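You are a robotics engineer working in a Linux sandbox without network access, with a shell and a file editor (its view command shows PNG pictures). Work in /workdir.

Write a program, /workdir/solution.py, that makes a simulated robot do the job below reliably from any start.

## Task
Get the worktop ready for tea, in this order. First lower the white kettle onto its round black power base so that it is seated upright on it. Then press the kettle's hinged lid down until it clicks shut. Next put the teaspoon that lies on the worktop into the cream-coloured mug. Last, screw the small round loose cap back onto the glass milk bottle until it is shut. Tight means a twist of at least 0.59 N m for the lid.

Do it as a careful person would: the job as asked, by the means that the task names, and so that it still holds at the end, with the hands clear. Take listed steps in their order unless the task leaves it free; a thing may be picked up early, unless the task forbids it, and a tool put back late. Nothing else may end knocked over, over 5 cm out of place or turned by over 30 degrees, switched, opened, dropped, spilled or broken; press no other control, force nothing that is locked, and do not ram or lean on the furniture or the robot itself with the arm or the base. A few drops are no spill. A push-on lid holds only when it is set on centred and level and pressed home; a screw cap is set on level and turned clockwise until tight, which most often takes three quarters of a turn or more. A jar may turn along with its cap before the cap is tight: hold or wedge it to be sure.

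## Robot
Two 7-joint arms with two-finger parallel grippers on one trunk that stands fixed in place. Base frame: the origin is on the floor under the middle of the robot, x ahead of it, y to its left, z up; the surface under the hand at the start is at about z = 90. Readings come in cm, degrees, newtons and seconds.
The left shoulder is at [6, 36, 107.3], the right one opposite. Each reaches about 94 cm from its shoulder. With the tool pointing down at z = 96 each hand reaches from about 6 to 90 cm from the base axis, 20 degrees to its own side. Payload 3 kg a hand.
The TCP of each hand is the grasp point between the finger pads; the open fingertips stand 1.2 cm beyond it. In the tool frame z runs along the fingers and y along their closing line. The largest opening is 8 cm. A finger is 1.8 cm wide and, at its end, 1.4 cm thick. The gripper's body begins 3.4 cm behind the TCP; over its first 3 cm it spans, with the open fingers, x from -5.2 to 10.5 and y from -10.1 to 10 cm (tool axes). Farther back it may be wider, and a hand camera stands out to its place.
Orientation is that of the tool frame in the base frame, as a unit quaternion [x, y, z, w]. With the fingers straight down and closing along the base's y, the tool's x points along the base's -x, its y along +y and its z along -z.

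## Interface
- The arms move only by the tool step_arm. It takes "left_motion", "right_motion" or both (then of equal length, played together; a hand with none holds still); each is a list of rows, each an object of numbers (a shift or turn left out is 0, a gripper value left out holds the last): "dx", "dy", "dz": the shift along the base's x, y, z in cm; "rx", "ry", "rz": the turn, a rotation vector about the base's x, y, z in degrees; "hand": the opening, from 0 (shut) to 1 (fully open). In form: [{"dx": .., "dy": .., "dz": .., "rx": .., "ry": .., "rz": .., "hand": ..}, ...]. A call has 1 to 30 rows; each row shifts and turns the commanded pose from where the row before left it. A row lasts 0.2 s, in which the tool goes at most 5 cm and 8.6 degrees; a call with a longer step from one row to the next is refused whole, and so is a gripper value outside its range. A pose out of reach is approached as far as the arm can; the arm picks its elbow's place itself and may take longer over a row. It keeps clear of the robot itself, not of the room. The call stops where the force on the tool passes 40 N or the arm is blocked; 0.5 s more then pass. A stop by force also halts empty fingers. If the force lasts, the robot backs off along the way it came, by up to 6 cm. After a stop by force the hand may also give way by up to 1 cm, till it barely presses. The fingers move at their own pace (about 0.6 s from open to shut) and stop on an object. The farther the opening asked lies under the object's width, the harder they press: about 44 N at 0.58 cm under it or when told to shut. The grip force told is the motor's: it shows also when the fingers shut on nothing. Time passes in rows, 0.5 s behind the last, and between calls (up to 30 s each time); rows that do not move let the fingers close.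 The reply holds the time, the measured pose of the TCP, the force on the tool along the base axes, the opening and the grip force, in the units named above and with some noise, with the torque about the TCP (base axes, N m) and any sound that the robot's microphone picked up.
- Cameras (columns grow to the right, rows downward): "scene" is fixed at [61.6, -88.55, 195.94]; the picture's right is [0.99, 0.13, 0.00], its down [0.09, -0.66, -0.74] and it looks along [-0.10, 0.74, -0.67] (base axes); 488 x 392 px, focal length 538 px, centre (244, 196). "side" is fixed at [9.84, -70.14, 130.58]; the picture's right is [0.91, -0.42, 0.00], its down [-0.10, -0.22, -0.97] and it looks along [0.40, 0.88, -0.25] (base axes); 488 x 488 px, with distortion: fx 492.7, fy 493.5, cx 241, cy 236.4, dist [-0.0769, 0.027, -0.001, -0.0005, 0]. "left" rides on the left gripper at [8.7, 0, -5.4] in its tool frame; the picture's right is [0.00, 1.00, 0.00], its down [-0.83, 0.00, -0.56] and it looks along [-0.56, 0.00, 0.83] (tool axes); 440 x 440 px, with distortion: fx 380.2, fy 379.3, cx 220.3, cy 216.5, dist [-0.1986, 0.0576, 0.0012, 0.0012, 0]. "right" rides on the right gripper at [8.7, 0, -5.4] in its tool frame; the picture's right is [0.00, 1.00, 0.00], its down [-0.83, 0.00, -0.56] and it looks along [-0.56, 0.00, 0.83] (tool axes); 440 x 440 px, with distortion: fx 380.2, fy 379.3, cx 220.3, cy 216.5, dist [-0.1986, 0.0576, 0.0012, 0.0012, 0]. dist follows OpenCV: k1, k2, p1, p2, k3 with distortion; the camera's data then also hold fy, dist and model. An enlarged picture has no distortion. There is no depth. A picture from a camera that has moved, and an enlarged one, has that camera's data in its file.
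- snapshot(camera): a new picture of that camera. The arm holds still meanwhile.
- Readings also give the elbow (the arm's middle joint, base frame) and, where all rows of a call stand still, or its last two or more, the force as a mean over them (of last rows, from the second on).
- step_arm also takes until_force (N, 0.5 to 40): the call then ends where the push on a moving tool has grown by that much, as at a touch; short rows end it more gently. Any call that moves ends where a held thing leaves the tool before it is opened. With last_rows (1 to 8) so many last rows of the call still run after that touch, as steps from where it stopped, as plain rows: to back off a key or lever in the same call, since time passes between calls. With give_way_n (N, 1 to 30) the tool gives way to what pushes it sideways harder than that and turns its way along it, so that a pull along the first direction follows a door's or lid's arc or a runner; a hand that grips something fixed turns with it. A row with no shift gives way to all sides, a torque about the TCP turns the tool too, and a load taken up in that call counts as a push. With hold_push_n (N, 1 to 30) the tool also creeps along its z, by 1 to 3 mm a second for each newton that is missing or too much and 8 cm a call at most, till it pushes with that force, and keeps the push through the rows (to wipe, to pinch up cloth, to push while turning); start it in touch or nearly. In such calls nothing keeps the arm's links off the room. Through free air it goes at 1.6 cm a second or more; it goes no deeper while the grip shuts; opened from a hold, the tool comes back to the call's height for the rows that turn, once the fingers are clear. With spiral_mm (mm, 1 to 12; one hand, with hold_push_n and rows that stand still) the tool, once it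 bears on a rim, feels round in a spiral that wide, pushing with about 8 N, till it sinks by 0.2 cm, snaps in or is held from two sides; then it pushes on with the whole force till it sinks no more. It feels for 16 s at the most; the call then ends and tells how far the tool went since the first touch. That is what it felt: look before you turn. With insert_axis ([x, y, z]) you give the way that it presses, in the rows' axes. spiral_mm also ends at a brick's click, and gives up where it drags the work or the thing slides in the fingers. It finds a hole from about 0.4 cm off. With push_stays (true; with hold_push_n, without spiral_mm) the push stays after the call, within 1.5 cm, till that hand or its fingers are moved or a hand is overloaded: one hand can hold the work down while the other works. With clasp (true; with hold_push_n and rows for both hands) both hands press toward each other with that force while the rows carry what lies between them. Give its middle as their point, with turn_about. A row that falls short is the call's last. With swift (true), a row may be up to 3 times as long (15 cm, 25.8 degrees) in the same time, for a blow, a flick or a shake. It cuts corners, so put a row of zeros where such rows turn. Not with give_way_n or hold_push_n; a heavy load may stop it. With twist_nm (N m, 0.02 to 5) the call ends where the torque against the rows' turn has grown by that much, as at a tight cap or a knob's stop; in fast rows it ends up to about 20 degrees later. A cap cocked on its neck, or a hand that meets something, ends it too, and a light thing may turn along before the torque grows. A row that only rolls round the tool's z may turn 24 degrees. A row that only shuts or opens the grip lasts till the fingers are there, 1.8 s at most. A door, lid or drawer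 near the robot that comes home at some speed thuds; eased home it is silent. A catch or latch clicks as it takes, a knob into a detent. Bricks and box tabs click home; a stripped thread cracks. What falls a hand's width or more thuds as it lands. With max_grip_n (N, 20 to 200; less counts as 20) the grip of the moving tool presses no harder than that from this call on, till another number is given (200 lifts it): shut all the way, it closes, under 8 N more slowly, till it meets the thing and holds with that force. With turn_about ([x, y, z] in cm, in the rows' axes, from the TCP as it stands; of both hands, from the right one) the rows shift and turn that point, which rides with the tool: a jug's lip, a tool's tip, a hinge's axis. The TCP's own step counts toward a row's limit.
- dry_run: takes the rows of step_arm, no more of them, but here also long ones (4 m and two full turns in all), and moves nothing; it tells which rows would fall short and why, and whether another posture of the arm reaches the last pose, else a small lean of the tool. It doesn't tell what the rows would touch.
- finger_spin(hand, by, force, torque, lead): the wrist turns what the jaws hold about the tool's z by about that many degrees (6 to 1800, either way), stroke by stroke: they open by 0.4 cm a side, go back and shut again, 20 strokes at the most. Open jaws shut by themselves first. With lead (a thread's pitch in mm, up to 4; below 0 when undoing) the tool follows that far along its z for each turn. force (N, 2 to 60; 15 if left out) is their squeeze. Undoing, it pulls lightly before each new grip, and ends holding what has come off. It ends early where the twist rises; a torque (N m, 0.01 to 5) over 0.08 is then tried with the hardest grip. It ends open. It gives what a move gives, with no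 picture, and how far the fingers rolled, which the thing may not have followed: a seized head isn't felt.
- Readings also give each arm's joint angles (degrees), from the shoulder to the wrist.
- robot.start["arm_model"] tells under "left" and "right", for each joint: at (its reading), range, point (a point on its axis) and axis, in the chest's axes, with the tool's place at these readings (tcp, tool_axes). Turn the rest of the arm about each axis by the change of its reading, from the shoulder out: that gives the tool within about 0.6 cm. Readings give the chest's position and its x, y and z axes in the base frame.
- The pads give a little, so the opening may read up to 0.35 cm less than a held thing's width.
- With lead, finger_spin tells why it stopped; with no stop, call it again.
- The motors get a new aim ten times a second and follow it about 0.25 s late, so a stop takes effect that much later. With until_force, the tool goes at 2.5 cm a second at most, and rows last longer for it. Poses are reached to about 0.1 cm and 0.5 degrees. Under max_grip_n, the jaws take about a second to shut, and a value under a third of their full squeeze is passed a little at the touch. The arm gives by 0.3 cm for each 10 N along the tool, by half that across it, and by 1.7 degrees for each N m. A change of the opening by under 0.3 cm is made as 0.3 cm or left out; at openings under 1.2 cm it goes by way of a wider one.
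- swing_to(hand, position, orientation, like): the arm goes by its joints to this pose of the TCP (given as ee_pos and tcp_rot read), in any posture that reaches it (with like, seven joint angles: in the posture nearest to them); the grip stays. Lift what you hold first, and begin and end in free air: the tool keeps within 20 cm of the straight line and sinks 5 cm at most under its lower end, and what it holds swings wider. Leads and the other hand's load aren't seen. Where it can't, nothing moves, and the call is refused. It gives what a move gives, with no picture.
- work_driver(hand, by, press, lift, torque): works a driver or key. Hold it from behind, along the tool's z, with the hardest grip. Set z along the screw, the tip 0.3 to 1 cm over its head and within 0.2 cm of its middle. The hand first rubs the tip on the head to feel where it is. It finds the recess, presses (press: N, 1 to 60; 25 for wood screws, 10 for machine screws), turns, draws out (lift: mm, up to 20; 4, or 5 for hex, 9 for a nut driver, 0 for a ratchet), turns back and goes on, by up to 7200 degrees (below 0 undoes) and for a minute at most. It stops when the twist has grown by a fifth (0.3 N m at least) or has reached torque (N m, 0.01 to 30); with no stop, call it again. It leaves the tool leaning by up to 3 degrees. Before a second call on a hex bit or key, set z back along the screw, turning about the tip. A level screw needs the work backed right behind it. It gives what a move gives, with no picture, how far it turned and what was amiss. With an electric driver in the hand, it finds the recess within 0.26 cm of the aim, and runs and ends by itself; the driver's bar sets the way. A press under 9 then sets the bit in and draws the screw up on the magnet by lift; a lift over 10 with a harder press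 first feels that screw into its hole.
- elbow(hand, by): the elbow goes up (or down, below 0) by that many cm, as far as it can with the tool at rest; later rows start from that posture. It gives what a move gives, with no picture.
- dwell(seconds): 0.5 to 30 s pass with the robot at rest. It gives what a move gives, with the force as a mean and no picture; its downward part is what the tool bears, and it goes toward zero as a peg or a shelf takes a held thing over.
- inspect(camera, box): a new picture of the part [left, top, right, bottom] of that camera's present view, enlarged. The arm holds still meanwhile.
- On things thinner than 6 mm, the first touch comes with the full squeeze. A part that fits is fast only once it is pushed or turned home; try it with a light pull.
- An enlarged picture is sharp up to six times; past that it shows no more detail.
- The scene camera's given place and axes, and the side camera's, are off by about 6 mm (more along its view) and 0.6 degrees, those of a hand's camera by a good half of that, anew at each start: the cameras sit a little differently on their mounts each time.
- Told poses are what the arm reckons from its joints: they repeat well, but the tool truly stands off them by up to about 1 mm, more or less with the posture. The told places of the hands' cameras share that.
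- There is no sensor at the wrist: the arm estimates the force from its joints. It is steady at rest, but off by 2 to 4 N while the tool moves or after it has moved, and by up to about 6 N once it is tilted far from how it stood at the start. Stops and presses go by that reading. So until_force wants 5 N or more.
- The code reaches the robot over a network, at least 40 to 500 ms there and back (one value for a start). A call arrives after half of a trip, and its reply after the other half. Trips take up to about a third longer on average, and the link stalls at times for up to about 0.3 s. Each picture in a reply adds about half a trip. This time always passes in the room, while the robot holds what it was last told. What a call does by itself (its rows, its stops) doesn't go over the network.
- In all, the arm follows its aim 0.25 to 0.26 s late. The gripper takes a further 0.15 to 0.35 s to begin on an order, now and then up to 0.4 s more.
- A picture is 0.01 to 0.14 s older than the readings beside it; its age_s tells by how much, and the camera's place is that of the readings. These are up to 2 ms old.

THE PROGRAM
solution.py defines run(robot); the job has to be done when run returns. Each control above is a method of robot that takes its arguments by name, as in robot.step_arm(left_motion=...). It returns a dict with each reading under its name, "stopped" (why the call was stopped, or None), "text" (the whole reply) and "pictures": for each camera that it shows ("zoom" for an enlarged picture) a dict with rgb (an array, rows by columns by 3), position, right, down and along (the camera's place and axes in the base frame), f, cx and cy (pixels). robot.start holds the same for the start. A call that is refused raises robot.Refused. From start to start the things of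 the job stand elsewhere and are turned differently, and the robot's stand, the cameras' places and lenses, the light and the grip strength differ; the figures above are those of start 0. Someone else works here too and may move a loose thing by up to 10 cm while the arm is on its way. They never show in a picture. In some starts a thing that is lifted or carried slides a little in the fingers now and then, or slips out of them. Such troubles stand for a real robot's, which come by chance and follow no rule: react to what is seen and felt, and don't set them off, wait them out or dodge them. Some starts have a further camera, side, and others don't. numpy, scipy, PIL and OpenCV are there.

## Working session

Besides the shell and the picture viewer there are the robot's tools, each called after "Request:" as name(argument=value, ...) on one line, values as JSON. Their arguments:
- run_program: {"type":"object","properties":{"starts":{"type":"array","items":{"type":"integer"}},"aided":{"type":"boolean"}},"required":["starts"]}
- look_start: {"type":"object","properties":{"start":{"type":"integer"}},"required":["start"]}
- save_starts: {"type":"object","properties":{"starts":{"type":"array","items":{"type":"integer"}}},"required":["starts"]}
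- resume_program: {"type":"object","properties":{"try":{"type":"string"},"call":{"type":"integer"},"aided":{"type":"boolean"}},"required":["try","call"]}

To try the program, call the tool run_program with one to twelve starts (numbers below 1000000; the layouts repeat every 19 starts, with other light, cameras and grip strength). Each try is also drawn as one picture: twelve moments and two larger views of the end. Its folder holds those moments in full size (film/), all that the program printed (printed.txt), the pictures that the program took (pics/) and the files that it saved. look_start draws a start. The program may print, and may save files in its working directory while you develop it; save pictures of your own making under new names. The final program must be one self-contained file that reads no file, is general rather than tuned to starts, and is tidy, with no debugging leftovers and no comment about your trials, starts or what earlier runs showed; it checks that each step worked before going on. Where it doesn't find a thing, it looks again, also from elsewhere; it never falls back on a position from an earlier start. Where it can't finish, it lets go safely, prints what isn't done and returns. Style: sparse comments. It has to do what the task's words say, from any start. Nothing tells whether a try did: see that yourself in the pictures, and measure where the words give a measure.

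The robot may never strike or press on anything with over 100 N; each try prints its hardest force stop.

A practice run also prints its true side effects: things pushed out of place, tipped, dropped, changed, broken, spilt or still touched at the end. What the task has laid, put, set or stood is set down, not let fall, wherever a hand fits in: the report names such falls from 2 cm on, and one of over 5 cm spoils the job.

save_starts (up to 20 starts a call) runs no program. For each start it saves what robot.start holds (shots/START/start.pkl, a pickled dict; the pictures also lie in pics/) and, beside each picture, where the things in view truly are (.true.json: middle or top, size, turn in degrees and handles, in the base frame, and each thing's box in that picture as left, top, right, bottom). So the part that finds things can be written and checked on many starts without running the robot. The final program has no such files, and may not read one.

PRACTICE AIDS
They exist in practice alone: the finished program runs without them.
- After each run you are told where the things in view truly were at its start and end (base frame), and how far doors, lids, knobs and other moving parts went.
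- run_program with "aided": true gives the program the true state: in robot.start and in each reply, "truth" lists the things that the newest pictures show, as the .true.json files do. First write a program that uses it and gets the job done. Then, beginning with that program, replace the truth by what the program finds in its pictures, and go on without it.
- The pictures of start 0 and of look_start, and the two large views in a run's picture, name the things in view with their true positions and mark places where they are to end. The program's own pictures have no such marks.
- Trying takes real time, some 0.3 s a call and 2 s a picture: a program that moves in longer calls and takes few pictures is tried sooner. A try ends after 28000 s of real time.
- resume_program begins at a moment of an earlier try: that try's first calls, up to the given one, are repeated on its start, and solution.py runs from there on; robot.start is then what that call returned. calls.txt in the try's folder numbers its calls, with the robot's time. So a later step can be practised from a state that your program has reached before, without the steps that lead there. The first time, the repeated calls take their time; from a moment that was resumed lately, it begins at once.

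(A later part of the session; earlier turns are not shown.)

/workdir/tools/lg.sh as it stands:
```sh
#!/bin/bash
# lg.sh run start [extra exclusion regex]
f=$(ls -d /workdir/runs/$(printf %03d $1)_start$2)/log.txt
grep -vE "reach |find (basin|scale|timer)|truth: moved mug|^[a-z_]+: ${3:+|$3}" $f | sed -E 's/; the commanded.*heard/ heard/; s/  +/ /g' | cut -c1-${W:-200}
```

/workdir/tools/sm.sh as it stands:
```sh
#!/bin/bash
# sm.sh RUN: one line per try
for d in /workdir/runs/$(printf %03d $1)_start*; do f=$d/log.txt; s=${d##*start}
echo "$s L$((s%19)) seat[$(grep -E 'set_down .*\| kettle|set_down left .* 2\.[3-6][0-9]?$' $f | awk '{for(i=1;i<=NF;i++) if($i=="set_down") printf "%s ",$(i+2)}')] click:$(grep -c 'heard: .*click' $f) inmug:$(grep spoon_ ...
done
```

```bash
cd /workdir; grep -h cwd runs/062_*/log.txt; tools/sm.sh 62 | cut -c1-200; grep -h "seat_cap\|twists\|screwed" runs/062_*/log.txt | cut -c1-170; W=200 tools/lg.sh 62 4009 | head -40; grep -h "put_spoon" -A60 runs/062_start2048/log.txt | grep -v reach | cut -c1-220 | head -90
```

```text
[  0.0 #0 p0] cwd /workdir/runs/062_start2048 washed None
[  0.0 #0 p0] cwd /workdir/runs/062_start2051 washed None
[  0.0 #0 p0] cwd /workdir/runs/062_start3003 washed None
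[  0.0 #0 p0] cwd /workdir/runs/062_start4009 washed left
[  0.0 #0 p0] cwd /workdir/runs/062_start4013 washed left
[  0.0 #0 p0] cwd /workdir/runs/062_start4014 washed left
[  0.0 #0 p0] cwd /workdir/runs/062_start5000 washed right
[  0.0 #0 p0] cwd /workdir/runs/062_start5007 washed right
2048 L15 seat[-0.06 ] click:1 inmug:0.57  screwed:0.92  n19  XXX:0 cpu 134 rss 340 | the left hand does not hold the spoon | the spoon does not come free | the spoon does not come free 
2051 L18 seat[0.63 0.53 -0.01 -0.13 0.61 0.61 -0.11 0.32 0.64 0.34 ] click:0 inmug: screwed: n XXX:0 cpu 98 rss 261 | the base's recess is not to be felt | the base's recess is not to be felt | there 
3003 L1 seat[-0.17 ] click:1 inmug:0.47  screwed:0.98  n24  XXX:0 cpu 134 rss 342 | the bottle slid in the fingers | the bottle slid in the fingers 
4009 L0 seat[] click:0 inmug: screwed: n XXX:0 cpu 325 rss 262 | there is no way to carry the kettle | there is no way to carry the kettle | the kettle's base is out of reach | there is no way to carr
4013 L4 seat[0.03 -0.05 0.17 -0.13 ] click:1 inmug:0.53  screwed:1.01  n19  XXX:0 cpu 244 rss 316 | the kettle slid in the fingers | there is no way to carry the kettle | the kettle slid in the finger
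4014 L5 seat[0.46 -0.19 ] click:1 inmug:0.37 0.45  screwed:0.79  n25  XXX:0 cpu 136 rss 312 | there is no way to carry the kettle | the right arm left its way: None 
5000 L3 seat[-0.10 ] click:1 inmug:0.51  screwed:0.96  n19  XXX:0 cpu 168 rss 313 | the kettle is no longer where it was 
5007 L10 seat[-0.06 ] click:1 inmug:0.69  screwed:0.88  n18  XXX:0 cpu 118 rss 314 | the kettle is no longer where it was 
[631.9 #336 p76] seat_cap [-0.13 -0.2  -0.18] 4.22
[673.9 #361 p76] screwed 0.92 sweep 260 [ 65.58  10.31 108.87]
[673.9 #361 p76] twists 17 -1 1 13 -3 -2 6 3 2 5 -1 2 6 1 3 3 36 69 77 94
[483.5 #255 p54] seat_cap [-0.01  0.01 -0.16] 4.2
[516.5 #280 p54] screwed 0.98 sweep 310 [ 48.06  14.22 109.2 ]
[516.5 #280 p54] twists 4 5 12 19 6 -7 7 13 -3 17 4 -6 9 -6 -3 -4 47 68 86 74 68 60 25 70 104
[1110.8 #607 p125] seat_cap [-0.14 -0.07  0.04] 4.19
[1152.0 #632 p125] screwed 1.01 sweep 260 [ 41.48  -2.85 109.2 ]
[1152.0 #632 p125] twists -3 -13 -7 13 4 -19 -9 -11 0 -6 11 -8 12 -5 -6 -3 37 63 75 93
[793.8 #409 p62] seat_cap [-0.1  -0.01 -0.21] 4.25
[842.0 #440 p62] screwed 0.79 sweep 260 [ 71.49   9.23 108.77]
[842.0 #440 p62] twists -4 2 5 3 -2 -3 -6 -3 -8 3 -3 -1 2 9 2 1 45 45 51 67 75 76 65 58 22 46
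[546.9 #277 p61] seat_cap [0.13 0.11 0.04] 4.19
[573.2 #297 p61] screwed 0.96 sweep 310 [ 44.4   14.74 109.47]
[573.2 #297 p61] twists -5 -11 3 -2 -10 -3 -4 11 -1 -1 -5 -1 -8 2 1 4 49 68 68 92
[566.7 #270 p62] seat_cap [-0.16  0.09 -0.17] 4.22
[610.4 #294 p62] screwed 0.88 sweep 260 [ 45.96  16.67 108.94]
[610.4 #294 p62] twists -10 -19 -2 2 -16 -8 -7 -2 -5 -14 -6 -1 1 -4 1 -5 46 61 80
[ 0.0 #0 p0] cwd /workdir/runs/062_start4009 washed left
[ 6.7 #7 p3] room [109.48 56.4 90. ] 0.0
[ 6.7 #7 p3] ===== seat_kettle
[ 25.4 #23 p8] find kettle 0.58 at [ 49.2 31.26 90. 105.58]
[ 25.4 #23 p8] find base 0.61 at [84.76 36.42 90. 0.24]
[ 25.4 #23 p8] find mug 0.70 at [ 41.54 10.04 90. -82.22]
[ 25.4 #23 p8] find bottle 0.52 at [71.3 1.39 90. 0.24]
[ 25.4 #23 p8] find cap 0.63 at [ 55. -16.93 90. 0.24]
[ 25.4 #23 p8] find spoon 0.61 at [ 44.48 -17.16 90. -93.99]
[ 40.0 #24 p8] surveyed; room [109.03 56.15 90. ] 0.23873241463784306 None
[ 46.3 #28 p9] find kettle 0.75 at [ 49.39 31.2 90. 112.54]
[ 60.1 #36 p10] find base 0.79 at [85.11 36.73 90. 0.24]
[ 60.1 #36 p10] cord 0 nearest 99.0 False
[ 60.1 #36 p10] legs
[ 60.1 #36 p10] TROUBLE there is no way to carry the kettle
[ 60.1 #36 p10] ===== seat_kettle
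[100.9 #56 p15] find kettle 0.81 at [ 49.67 31.78 90. 113.77]
[100.9 #56 p15] find base 0.82 at [85.12 36.88 90. 0.24]
[100.9 #56 p15] find mug 0.86 at [ 41.61 10.38 90. -82.83]
[100.9 #56 p15] find bottle 0.63 at [71.7 1.66 90. 0.24]
[100.9 #56 p15] find cap 0.83 at [ 55.04 -16.66 90. 0.24]
[100.9 #56 p15] find spoon 0.77 at [ 44.7 -17.03 90. -94.26]
[118.2 #58 p15] surveyed; room [109.57 56.8 90. ] 0.047746482927568654 None
[123.3 #62 p16] find kettle 0.75 at [ 49.54 31.45 90. 113.56]
[135.6 #69 p17] find base 0.82 at [84.89 36.8 90. 0.24]
[135.6 #69 p17] cord 0 nearest 99.0 False
[135.6 #69 p17] legs
[135.6 #69 p17] TROUBLE there is no way to carry the kettle
[135.6 #69 p17] ===== seat_kettle
[181.8 #88 p22] find kettle 0.81 at [ 49.35 31.35 90. 113.11]
[181.8 #88 p22] find base 0.70 at [84.66 36.62 90. 0.24]
[181.8 #88 p22] find mug 0.85 at [ 41.49 10.11 90. -83.65]
[181.8 #88 p22] find bottle 0.70 at [71.32 1.46 90. 0.24]
[181.8 #88 p22] find cap 0.78 at [ 55.01 -16.91 90. 0.24]
[181.8 #88 p22] find spoon 0.73 at [ 44.5 -17.18 90. -94.53]
[197.3 #89 p22] surveyed; room [108.97 56.51 90. ] 0.3342253804929802 None
[201.4 #93 p23] find kettle 0.66 at [ 49.54 31.34 90. 112.76]
[212.7 #101 p24] find base 0.80 at [85.09 36.78 90. 0.24]
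[212.7 #101 p24] cord 0 nearest 99.0 False
[212.7 #101 p24] TROUBLE the kettle's base is out of reach
[166.4 #99 p26] ===== put_spoon
[191.8 #118 p31] find basin 0.59 at [91.09 39.7  90.   44.93]
[191.8 #118 p31] find scale 1.06 at [49.82 70.87 90.   44.93]
[191.8 #118 p31] find timer 0.99 at [21.99 89.63 90.   44.93]
[191.8 #118 p31] find mug 0.66 at [  39.87   48.86   90.   -147.6 ]
[191.8 #118 p31] find bottle 0.37 at [63.05 50.29 90.   44.93]
[191.8 #118 p31] find cap 0.69 at [58.   34.01 90.   44.93]
[191.8 #118 p31] find spoon 0.49 at [  44.94   33.73   90.   -142.51]
[204.1 #119 p31] surveyed; room [ 44.53 124.58  90.  ] 44.88063379268108 None
[207.4 #122 p32] find mug 0.83 at [  39.9    49.03   90.   -147.33]
[210.7 #125 p33] find spoon 0.56 at [  44.91   33.48   90.   -142.1 ]
[221.9 #130 p34] confirm spoon 0.53 at [  44.92   33.43   90.   -141.92]
[229.3 #132 p34] set_down left -0.11 [0.5, 0.1, 3.7] [0.06, -0.11, -0.16] 2.99
[231.8 #134 p34] grip left 0.0 30.8 [47.79 35.71 91.6 ]
[238.9 #136 p34] TROUBLE the left hand does not hold the spoon
put_spoon: the left hand does not hold the spoon
[238.9 #136 p34] ===== put_spoon
[259.1 #153 p39] find basin 0.85 at [91.75 39.54 90.   44.93]
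[259.1 #153 p39] find scale 1.04 at [49.98 71.   90.   44.93]
[259.1 #153 p39] find timer 0.98 at [22.11 89.69 90.   44.93]
[259.1 #153 p39] find mug 0.73 at [  40.08   48.94   90.   -146.51]
[259.1 #153 p39] find bottle 0.41 at [63.29 50.55 90.   44.93]
[259.1 #153 p39] find cap 0.69 at [58.23 33.98 90.   44.93]
[259.1 #153 p39] find spoon 0.46 at [  45.32   38.24   90.   -151.18]
[273.2 #154 p39] surveyed; room [ 44.53 124.72  90.  ] 45.02387324146378 None
[277.1 #157 p40] find mug 0.70 at [  39.91   48.92   90.   -147.74]
[281.2 #160 p41] find spoon 0.62 at [  45.04   38.08   90.   -151.  ]
[292.8 #165 p42] confirm spoon 0.49 at [  45.04   38.11   90.   -151.  ]
[300.2 #167 p42] set_down left -0.09 [-0.8, -0.3, 2.1] [0.13, -0.14, -0.07] 2.99
[302.8 #169 p42] grip left 0.1 40.0 [49.37 40.48 92.12]
[304.1 #170 p42]     step_arm stopped: stopped in row 2 (left hand): the held thing left the tool; the commanded pose is now the measured one heard: None
[310.5 #172 p42] TROUBLE the spoon does not come free
put_spoon: the spoon does not come free
[310.5 #172 p42] ===== put_spoon
[328.8 #188 p47] find basin 0.83 at [91.66 39.42 90.   44.93]
[328.8 #188 p47] find scale 1.06 at [49.96 70.91 90.   44.93]
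[328.8 #188 p47] find timer 0.94 at [22.1  89.67 90.   44.93]
[328.8 #188 p47] find mug 0.60 at [  39.99   48.88   90.   -146.71]
[328.8 #188 p47] find bottle 0.45 at [63.35 50.39 90.   44.93]
[328.8 #188 p47] find cap 0.74 at [58.18 34.06 90.   44.93]
[328.8 #188 p47] find spoon 0.47 at [  45.51   37.66   90.   -150.9 ]
[341.3 #189 p47] surveyed; room [ 44.78 124.54  90.  ] 44.832887309753495 None
[344.8 #192 p48] find mug 0.87 at [  39.89   48.9    90.   -147.52]
[349.1 #195 p49] find spoon 0.54 at [  45.2    37.82   90.   -151.31]
[361.3 #200 p50] confirm spoon 0.38 at [  45.31   37.64   90.   -150.28]
[368.6 #202 p50] set_down left -0.06 [1.0, -1.8, 3.0] [0.2, 0.03, -0.11] 2.99
[371.2 #204 p50] grip left 0.12 40.7 [49.64 40.07 92.15]
[373.7 #205 p50]     step_arm stopped: stopped in row 5 (left hand): the held thing left the tool; the commanded pose is now the measured one heard: None
[379.2 #207 p50] TROUBLE the spoon does not come free
put_spoon: the spoon does not come free
[379.2 #207 p50] ===== put_spoon
[400.6 #224 p55] find basin 0.71 at [91.22 39.9  90.   44.93]
[400.6 #224 p55] find scale 1.06 at [49.88 70.85 90.   44.93]
[400.6 #224 p55] find timer 0.97 at [22.06 89.6  90.   44.93]
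[400.6 #224 p55] find mug 0.88 at [  39.89   48.85   90.   -147.52]
[400.6 #224 p55] find bottle 0.56 at [62.98 50.23 90.   44.93]
[400.6 #224 p55] find cap 0.73 at [58.02 34.07 90.   44.93]
[400.6 #224 p55] find spoon 0.44 at [  45.66   37.45   90.   -163.21]
[412.8 #225 p55] surveyed; room [ 44.64 124.54  90.  ] 44.78514082682594 None
[416.0 #228 p56] find mug 0.89 at [  39.92   48.9    90.   -147.72]
[419.3 #231 p57] find spoon 0.57 at [  45.57   37.33   90.   -163.66]
[431.1 #236 p58] confirm spoon 0.45 at [  45.59   37.32   90.   -163.66]
[438.4 #238 p58] set_down left -0.11 [-1.0, -1.7, 2.3] [0.19, -0.16, -0.18] 2.99
[441.0 #240 p58] grip left 0.65 40.0 [48.94 38.31 91.57]
[452.2 #245 p59] spoon_in_hand 0.35 rolled False pitch 6 shift [0. 0. 0.] centre [ 39.99  48.22 109.49] None
[455.9 #249 p60] spoon_in_hand 0.39 rolled False pitch 2 shift [-0.4  0.   0. ] centre [ 39.99  48.44 109.05] None
[462.2 #252 p61] spoon_in_hand 0.03 rolled False pitch 76 shift [-4.2  0.   0. ] centre [ 41.33  41.36 100.66] None
[465.9 #253 p61] set_down left -0.64 [1.3, 2.4, 0.2] [-0.32, -0.17, -0.08] 0.65
[474.6 #258 p62] spoon_in_mug 0.57
[474.6 #258 p62] ===== cap_bottle
[495.4 #275 p67] find basin 0.78 at [91.94 39.88 90.   44.93]
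[495.4 #275 p67] find scale 1.03 at [49.81 70.91 90.   44.93]
[495.4 #275 p67] find timer 0.93 at [22.07 89.59 90.   44.93]
[495.4 #275 p67] find mug 0.87 at [  39.83   48.95   90.   -147.52]
[495.4 #275 p67] find bottle 0.60 at [62.92 50.33 90.   44.93]
[495.4 #275 p67] find cap 0.66 at [57.97 34.12 90.   44.93]
[501.5 #276 p67] surveyed; room [ 44.57 124.54  90.  ] 44.880633792681074 None
[505.4 #279 p68] find cap 0.70 at [57.95 33.93 90.   44.93]
[509.4 #282 p69] find bottle 0.52 at [63.   50.35 90.   44.93]
[512.1 #283 p69] carry bottle left from [63.   50.35 90.  ] yaw [45. 45.] to [65.38 10.25 90.  ] entry [0. 0.] lifts [1 1 1 1 1 1 1 1 1 1 1 1] open 7.0
[541.9 #287 p70] confirm bottle 0.55 at [63.14 50.38 90.   44.93]
[546.4 #290 p71] confirm bottle 0.55 at [63.13 50.38 90.   44.93]
[551.4 #292 p71] grip left 4.28 39.9 [ 63.16  50.34 106.04]
[570.4 #302 p71] set_down left -0.01 [1.2, -0.7, -5.8] [0.35, -0.11, 0.18] 4.28
[576.5 #305 p71] legs [1.3 w4.28 ] [1.2 w4.28 ] [1.3 w4.28 ] [1.3 w4.28 ] [1.3 w4.28 ] [1.3 w4.28 ] [1.2 w4.28 ] [1.3 w4.28 ] [1.3 w4.28 ]
[588.7 #313 p72] confirm bottle 0.35 at [65.58 10.49 90.   45.09]
[593.1 #316 p73] confirm bottle 0.42 at [65.56 10.47 90.   45.09]
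[597.3 #318 p73] grip right 7.11 40.0 [65.   10.36 96.67]
[602.5 #322 p74] confirm cap 0.58 at [57.9  33.84 90.   44.93]
[609.5 #324 p74] set_down left -0.14 [0.8, -0.2, 3.0] [0.15, 0.14, 0.0] 6.48
```

```bash
cd /workdir && ls src && cat tools/build.sh && grep -n "dazzled\|def view\|def park\|def view_by\|view_by" src/*
```

```text
a_head.py
b_arm.py
c_rig.py
d_picture.py
e_things.py
f_find.py
g_kitchen.py
h_carry.py
i_job.py
#!/bin/bash
# build.sh final | dev | truth
cd /workdir; cat src/*.py > solution.py
if [ "$1" != final ]; then cat tools/devtail.py >> solution.py; echo "OVERRIDE = $([ "$1" = truth ] && echo True || echo False)" >> solution.py; fi
[ -n "$2" ] && cat $2 >> solution.py
python3 -c "import ast;ast.parse(open('solution.py').read())" && wc -l solution.py
src/c_rig.py:19:        self.dazzled = {hand for hand in HANDS if is_washed_out(self.read["pictures"][hand])}
src/g_kitchen.py:74:    def park(self, *hands):
src/g_kitchen.py:81:    def view(self, point, distance, extra=()):
src/g_kitchen.py:82:        """A picture of a point by the nearer hand, or by the other one if the nearer's camera is dazzled."""
src/g_kitchen.py:84:        if near in self.rig.dazzled:
src/g_kitchen.py:87:                return self.view_by(far, point, distance, extra)
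src/g_kitchen.py:89:        return self.view_by(near, point, distance, extra)
src/g_kitchen.py:91:    def view_by(self, hand, point, distance, extra, n=1000):
src/i_job.py:198:        options.sort(key=lambda option: (option[1] in self.rig.dazzled, -option[0]))
src/i_job.py:306:            merit = 3.0 * (way < 0.1) - 0.03 * way + 12 * (holder in self.rig.dazzled)
```

```bash
cd /workdir && cat src/g_kitchen.py src/c_rig.py
```

```text
# ---------------------------------------------------------------- going about in the kitchen

POST = (-13, 0, 7, 0, 165)
UNSEEN = Solid([[(-DEPTH - 6, 0), (-300, 0), (0, 33)]])
SURVEY = [(-56, -18, 0), (-18, -20, 0), (-58, -50, 0), (-36, -58, 0), (-58, -80, 0)]
LOOK_LEFT = (0, 0, 0, 0, 0, 0, 75)
SURE = 0.25


def varied(plans, count):
    """The best plans whose postures differ from each other."""
    chosen = []
    for plan in plans:
        if len(chosen) < count and all(norm(plan.posture - other.posture) > 30 for other in chosen):
            chosen.append(plan)
    return chosen


class Kitchen:
    """What is known of the room and its things, and how the arms move and look about in it."""

    def __init__(self, rig):
        self.rig, self.kinds = rig, dict(KINDS)
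        self.at, self.sights, self.waited, self.stowed = {}, {}, {}, set()
        pictures = [rig.snapshot(hand) for hand in HANDS]
        with suppress(Trouble):
            rig.travel("left", [rig.joints("left"), rig.joints("left") + LOOK_LEFT])
        pictures.append(rig.snapshot("left"))
        self.room = settle(pictures, ROOM_EDGES, find_room(pictures), [], 2.4, 60)

    def note(self, name, pose, pictures=()):
        """Notes where a thing is, and the close pictures that show it there."""
        self.at[name], self.sights[name] = pose, list(pictures)

    def placed(self, *without):
        return [(pose, self.kinds[name].solid) for name, pose in self.at.items() if name not in without]

    def fixed(self, *without):
        return [(self.room, FURNITURE)] + self.placed(*without)

    def inset(self, poses):
        """How far the poses are from the worktop's front edge."""
        return place(inv(self.room) @ poses)[..., 0] + DEPTH

    def task(self, name):
        return Task(self.kinds[name].solid, self.at[name])

    def space(self, hand, *without, opening=None, posture=None, beside=None, extra=()):
        """Room for a hand, some things left out; by default for the arms and fingers as they stand."""
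        rig, other = self.rig, partner(hand)
        beside = rig.joints(other) if beside is None else beside
        centres, radii = rig.arms[other].balls(beside[None], np.vstack([HAND_BALLS, finger_balls(8)]))
        robot = Solid(cylinders=[POST], balls=np.c_[centres[0], radii + 0.5])
        return Space(rig.arms[hand], rig.joints(hand) if posture is None else posture,
                     [*self.fixed(*without), (np.eye(4), robot), *extra], (self.room, WORKTOP),
                     rig.opening(hand) if opening is None else opening)

    def hands_for(self, point):
        return sorted(HANDS, key=lambda hand: norm(self.rig.arms[hand].shoulder - point))

    def reach(self, hand, plans, space=None):
        """Takes the arm to the posture of the first plan to which there is a way; gives that plan."""
        space = space or self.space(hand)
        for margin, plan in itertools.product((2.5, 1.5, 0.8), varied(plans, 5)):
            space.posture = self.rig.joints(hand)
            route = space.route(plan.posture, margin)
            if route and self.rig.travel(hand, route):
                self.waited[hand] = place(self.rig.pose(hand))[2]
                return plan
        raise Trouble(f"there is no free way for the {hand} arm")

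    def park(self, *hands):
        for hand in hands:
            postures = REST + np.outer([40, 25, 10, 0], np.eye(7)[0]) * (1 if hand == "left" else -1)
            best = postures[np.argmax(np.minimum(self.space(hand).clearance(postures), 5))]
            if np.abs(self.rig.joints(hand) - best).max() > 8:
                self.reach(hand, [Plan(0, best, 0)])

    def view(self, point, distance, extra=()):
        """A picture of a point by the nearer hand, or by the other one if the nearer's camera is dazzled."""
        near, far = self.hands_for(point)
        if near in self.rig.dazzled:
            with suppress(Trouble):
                self.park(near)
                return self.view_by(far, point, distance, extra)
            self.park(far)
        return self.view_by(near, point, distance, extra)

    def view_by(self, hand, point, distance, extra, n=1000):
        """A picture of a point from a free place that is as high over it as may be."""
        space = self.space(hand, extra=extra)
        pitch, stretch = draw(40, 85, n), draw(0.9, 1.5, n)
        axes = turn(UP, draw(0, 360, n)) @ turn(LEFT, 90 + pitch) @ turn(UP, draw(0, 360, n))
        eyes = backed(frame(point, axes), distance * stretch)
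        sight = point + np.linspace(0.3, 1, 14)[:, None, None] * (place(eyes) - point)
        merit = (0.4 * np.minimum(distance_to(space.obstacles[:len(self.at) + 2], sight).min(0), 8)
                 + 0.06 * np.minimum(pitch, 72) - 4 * np.maximum(stretch, 1.1))
        tools = eyes @ inv(self.rig.mounts[hand])
        self.reach(hand, space.sift(tools[:, None], merit=merit, tries=n, need=2.5, thrift=0.02), space)
        return self.rig.snapshot(hand)

    def survey(self):
        """Looks over the worktop from high up, and again for what is missing: from lower down if that is flat."""
        pictures, missing = [], [name for name in KINDS if name not in self.stowed]
        if self.at:
            self.park(*HANDS)
        for spread in (0, 5, 9):
            low = spread and set(missing) <= {"spoon", "cap"}
            if low:
                pictures.clear()
            for point in apply(self.room, SURVEY + level(RNG.normal(0, spread, (len(SURVEY), 3)))):
                with suppress(Trouble):
                    pictures.append(self.view(point, 32) if low else self.view(point, 52, [(self.room, UNSEEN)]))
            if not pictures:
                raise Trouble("the worktop cannot be seen")
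            if not low:
                self.room = settle(pictures, ROOM_EDGES, self.room, [], 1.6, 60)
            chart = Chart(pictures, self.room @ frame((-37, -58, 0)), (42, 62), 4)
            for name in list(missing):
                pose, score = find(chart, self.kinds[name], self.room, self.placed(*missing), self.at.get(name))
                if score > SURE:
                    self.note(name, pose)
                    missing.remove(name)
            if not missing:
                break
        self.park(*HANDS)

    def look_at(self, name, distance):
        if name not in self.at:
            raise Trouble(f"the {name} is not to be found")
        spot, height = place(self.at[name]), self.kinds[name].keys[0][:, 2].mean()
        self.park(self.hands_for(spot + 0.5 * height * UP)[1])
        return self.view(spot + 0.5 * height * UP, distance + 0.8 * height)

    def locate(self, name):
        """Finds a thing anew from close by."""
        pictures = []
        for distance in (24, 32, 40):
            with suppress(Trouble):
                pictures.append(self.look_at(name, distance))
                chart = Chart(pictures, frame(place(self.at[name])), (20, 20), 5)
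                pose, score = find(chart, self.kinds[name], self.room, self.placed(name), self.at[name])
                if score > SURE:
                    return self.note(name, pose, pictures)
        raise Trouble(f"the {name} is not to be found")

    def confirm(self, name, picture):
        """Checks in a new picture that a thing still stands in its place, and measures it once more.

        That a light thing does not show in a washed-out picture tells nothing."""
        kind, others = self.kinds[name], self.placed(name)
        for pictures in (self.sights[name] + [picture], [picture]):
            pose = fit(pictures, kind, self.at[name], others)
            if likeness([picture], kind, pose, others) > SURE:
                self.note(name, pose, pictures)
                return pose
        if picture.washed_out and name != "kettle":
            return self.at[name]
        raise Trouble(f"the {name} is no longer where it was")


# ---------------------------------------------------------------- the robot

def partner(hand):
    return HANDS[1 - HANDS.index(hand)]


class Rig:
    """The robot's controls, in poses and postures."""
    clicks = 0

    def __init__(self, robot):
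        self.robot, self.read, self.arms, self.mounts = robot, dict(robot.start), {}, {}
        for hand in HANDS:
            data = self.read["pictures"][hand]
            self.arms[hand] = Arm(self.read["arm_model"][hand], np.array(self.read["chest position"]), hand == "left")
            self.mounts[hand] = true_mount(data, inv(self.pose(hand)) @ camera_pose(data), self.opening(hand))
        self.dazzled = {hand for hand in HANDS if is_washed_out(self.read["pictures"][hand])}

    def call(self, name, **arguments):
        try:
            reply = getattr(self.robot, name)(**arguments)
        except self.robot.Refused as refusal:
            raise Trouble(f"{name} was refused: {refusal}") from refusal
        self.read.update(reply)
        self.clicks += "click" in str(reply.get("heard"))
        return reply

    def pose(self, hand):
        return frame(self.read[hand + "_ee_pos"], Rotation.from_quat(self.read[hand + "_tcp_rot"]).as_matrix())

    def joints(self, hand):
        return np.array(self.read[hand + "_joint angles"], float)

    def opening(self, hand):
        return self.read[hand + "_gripper_width"]

    def twist(self, hand):
        return self.read[hand + "_wrist_torque"][2]

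    def snapshot(self, hand):
        self.call("dwell", seconds=0.5)
        tool = self.pose(hand)
        picture = Picture(self.call("snapshot", camera=hand)["pictures"][hand], tool @ self.mounts[hand])
        for side in (-1, 1):
            picture.blank(apply(tool, (FINGER_HULL + [0, self.opening(hand) / 2, 0]) * [1, side, 1]))
        return picture

    def rows(self, hand, rows, **options):
        return self.call("step_arm", **{hand + "_motion": rows}, **options)

    def grip(self, hand, opening):
        self.rows(hand, [{"hand": opening / 8}, {}, {}], max_grip_n=200)

    def glide(self, hand, path, step=3.0, angle=7.0, ease=0, **options):
        """Takes the tool along a path of poses; tells why it was stopped, if it was."""
        def rows_for(poses, slow):
            return np.concatenate([poses[:1], resample(poses, step, angle, slow)])

        path = rows_for(np.concatenate([self.pose(hand)[None], path.reshape(-1, 4, 4)]), 0)
        marks = np.linspace(0, len(path) - 1, -(-len(path) // (28 - ease)) + 1).astype(int)
        for a, b in itertools.pairwise(marks):
            poses = rows_for(path[a:b + 1], ease)
            changes = np.c_[np.diff(place(poses), axis=0), turn_between(poses[:-1], poses[1:])].round(4)
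            rows = [dict(zip(("dx", "dy", "dz", "rx", "ry", "rz"), row)) for row in changes.tolist()]
            stopped = self.rows(hand, rows, **options)["stopped"]
            if stopped:
                return stopped
        return None

    def move(self, hand, path, *pace, **options):
        stopped = self.glide(hand, path, *pace, **options)
        if stopped or norm(place(self.pose(hand)) - place(path.reshape(-1, 4, 4)[-1])) > 1.5:
            raise Trouble(f"the {hand} hand did not get where it should: {stopped}")

    def roll(self, hand, angle, pace, **options):
        """Turns the tool about the upright through its TCP, and gives way a little to a push from the side."""
        tool, push = self.pose(hand), level(np.array(self.read[hand + "_force"]))
        axes = turn(UP, np.linspace(0, angle, 9)[1:]) @ tool[:3, :3]
        self.move(hand, frame(place(tool) + 0.008 * push, axes), 1.0, pace, **options)

    def travel(self, hand, route):
        """Follows a route of postures in swings that keep near their straight lines; tells whether all were taken."""
        arm = self.arms[hand]

        def straight(tips):
            return (norm(tips - np.linspace(tips[0], tips[-1], len(tips))).max() < 9
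                    and tips[:, 2].min() > tips[[0, -1], 2].min() - 3)

        for a, b in itertools.pairwise(route):
            for count in itertools.count(int(np.abs(b - a).max() // 100) + 1):
                q = np.linspace(a, b, 8 * count + 1)
                if all(straight(place(arm.pose(q[8 * k:8 * k + 9]))) for k in range(count)):
                    break
            for stop, goal in zip(q[8::8], arm.pose(q[8::8])):
                try:
                    reply = self.call("swing_to", hand=hand, position=place(goal).tolist(), like=stop.tolist(),
                                      orientation=Rotation.from_matrix(goal[:3, :3]).as_quat().tolist())
                except Trouble:
                    return False
                meant, reached = arm.balls(np.array([stop, self.joints(hand)]), HAND_BALLS)[0]
                if reply["stopped"] or norm(reached - meant).max() > 6:
                    raise Trouble(f"the {hand} arm left its way: {reply['stopped']}")
        return True
```

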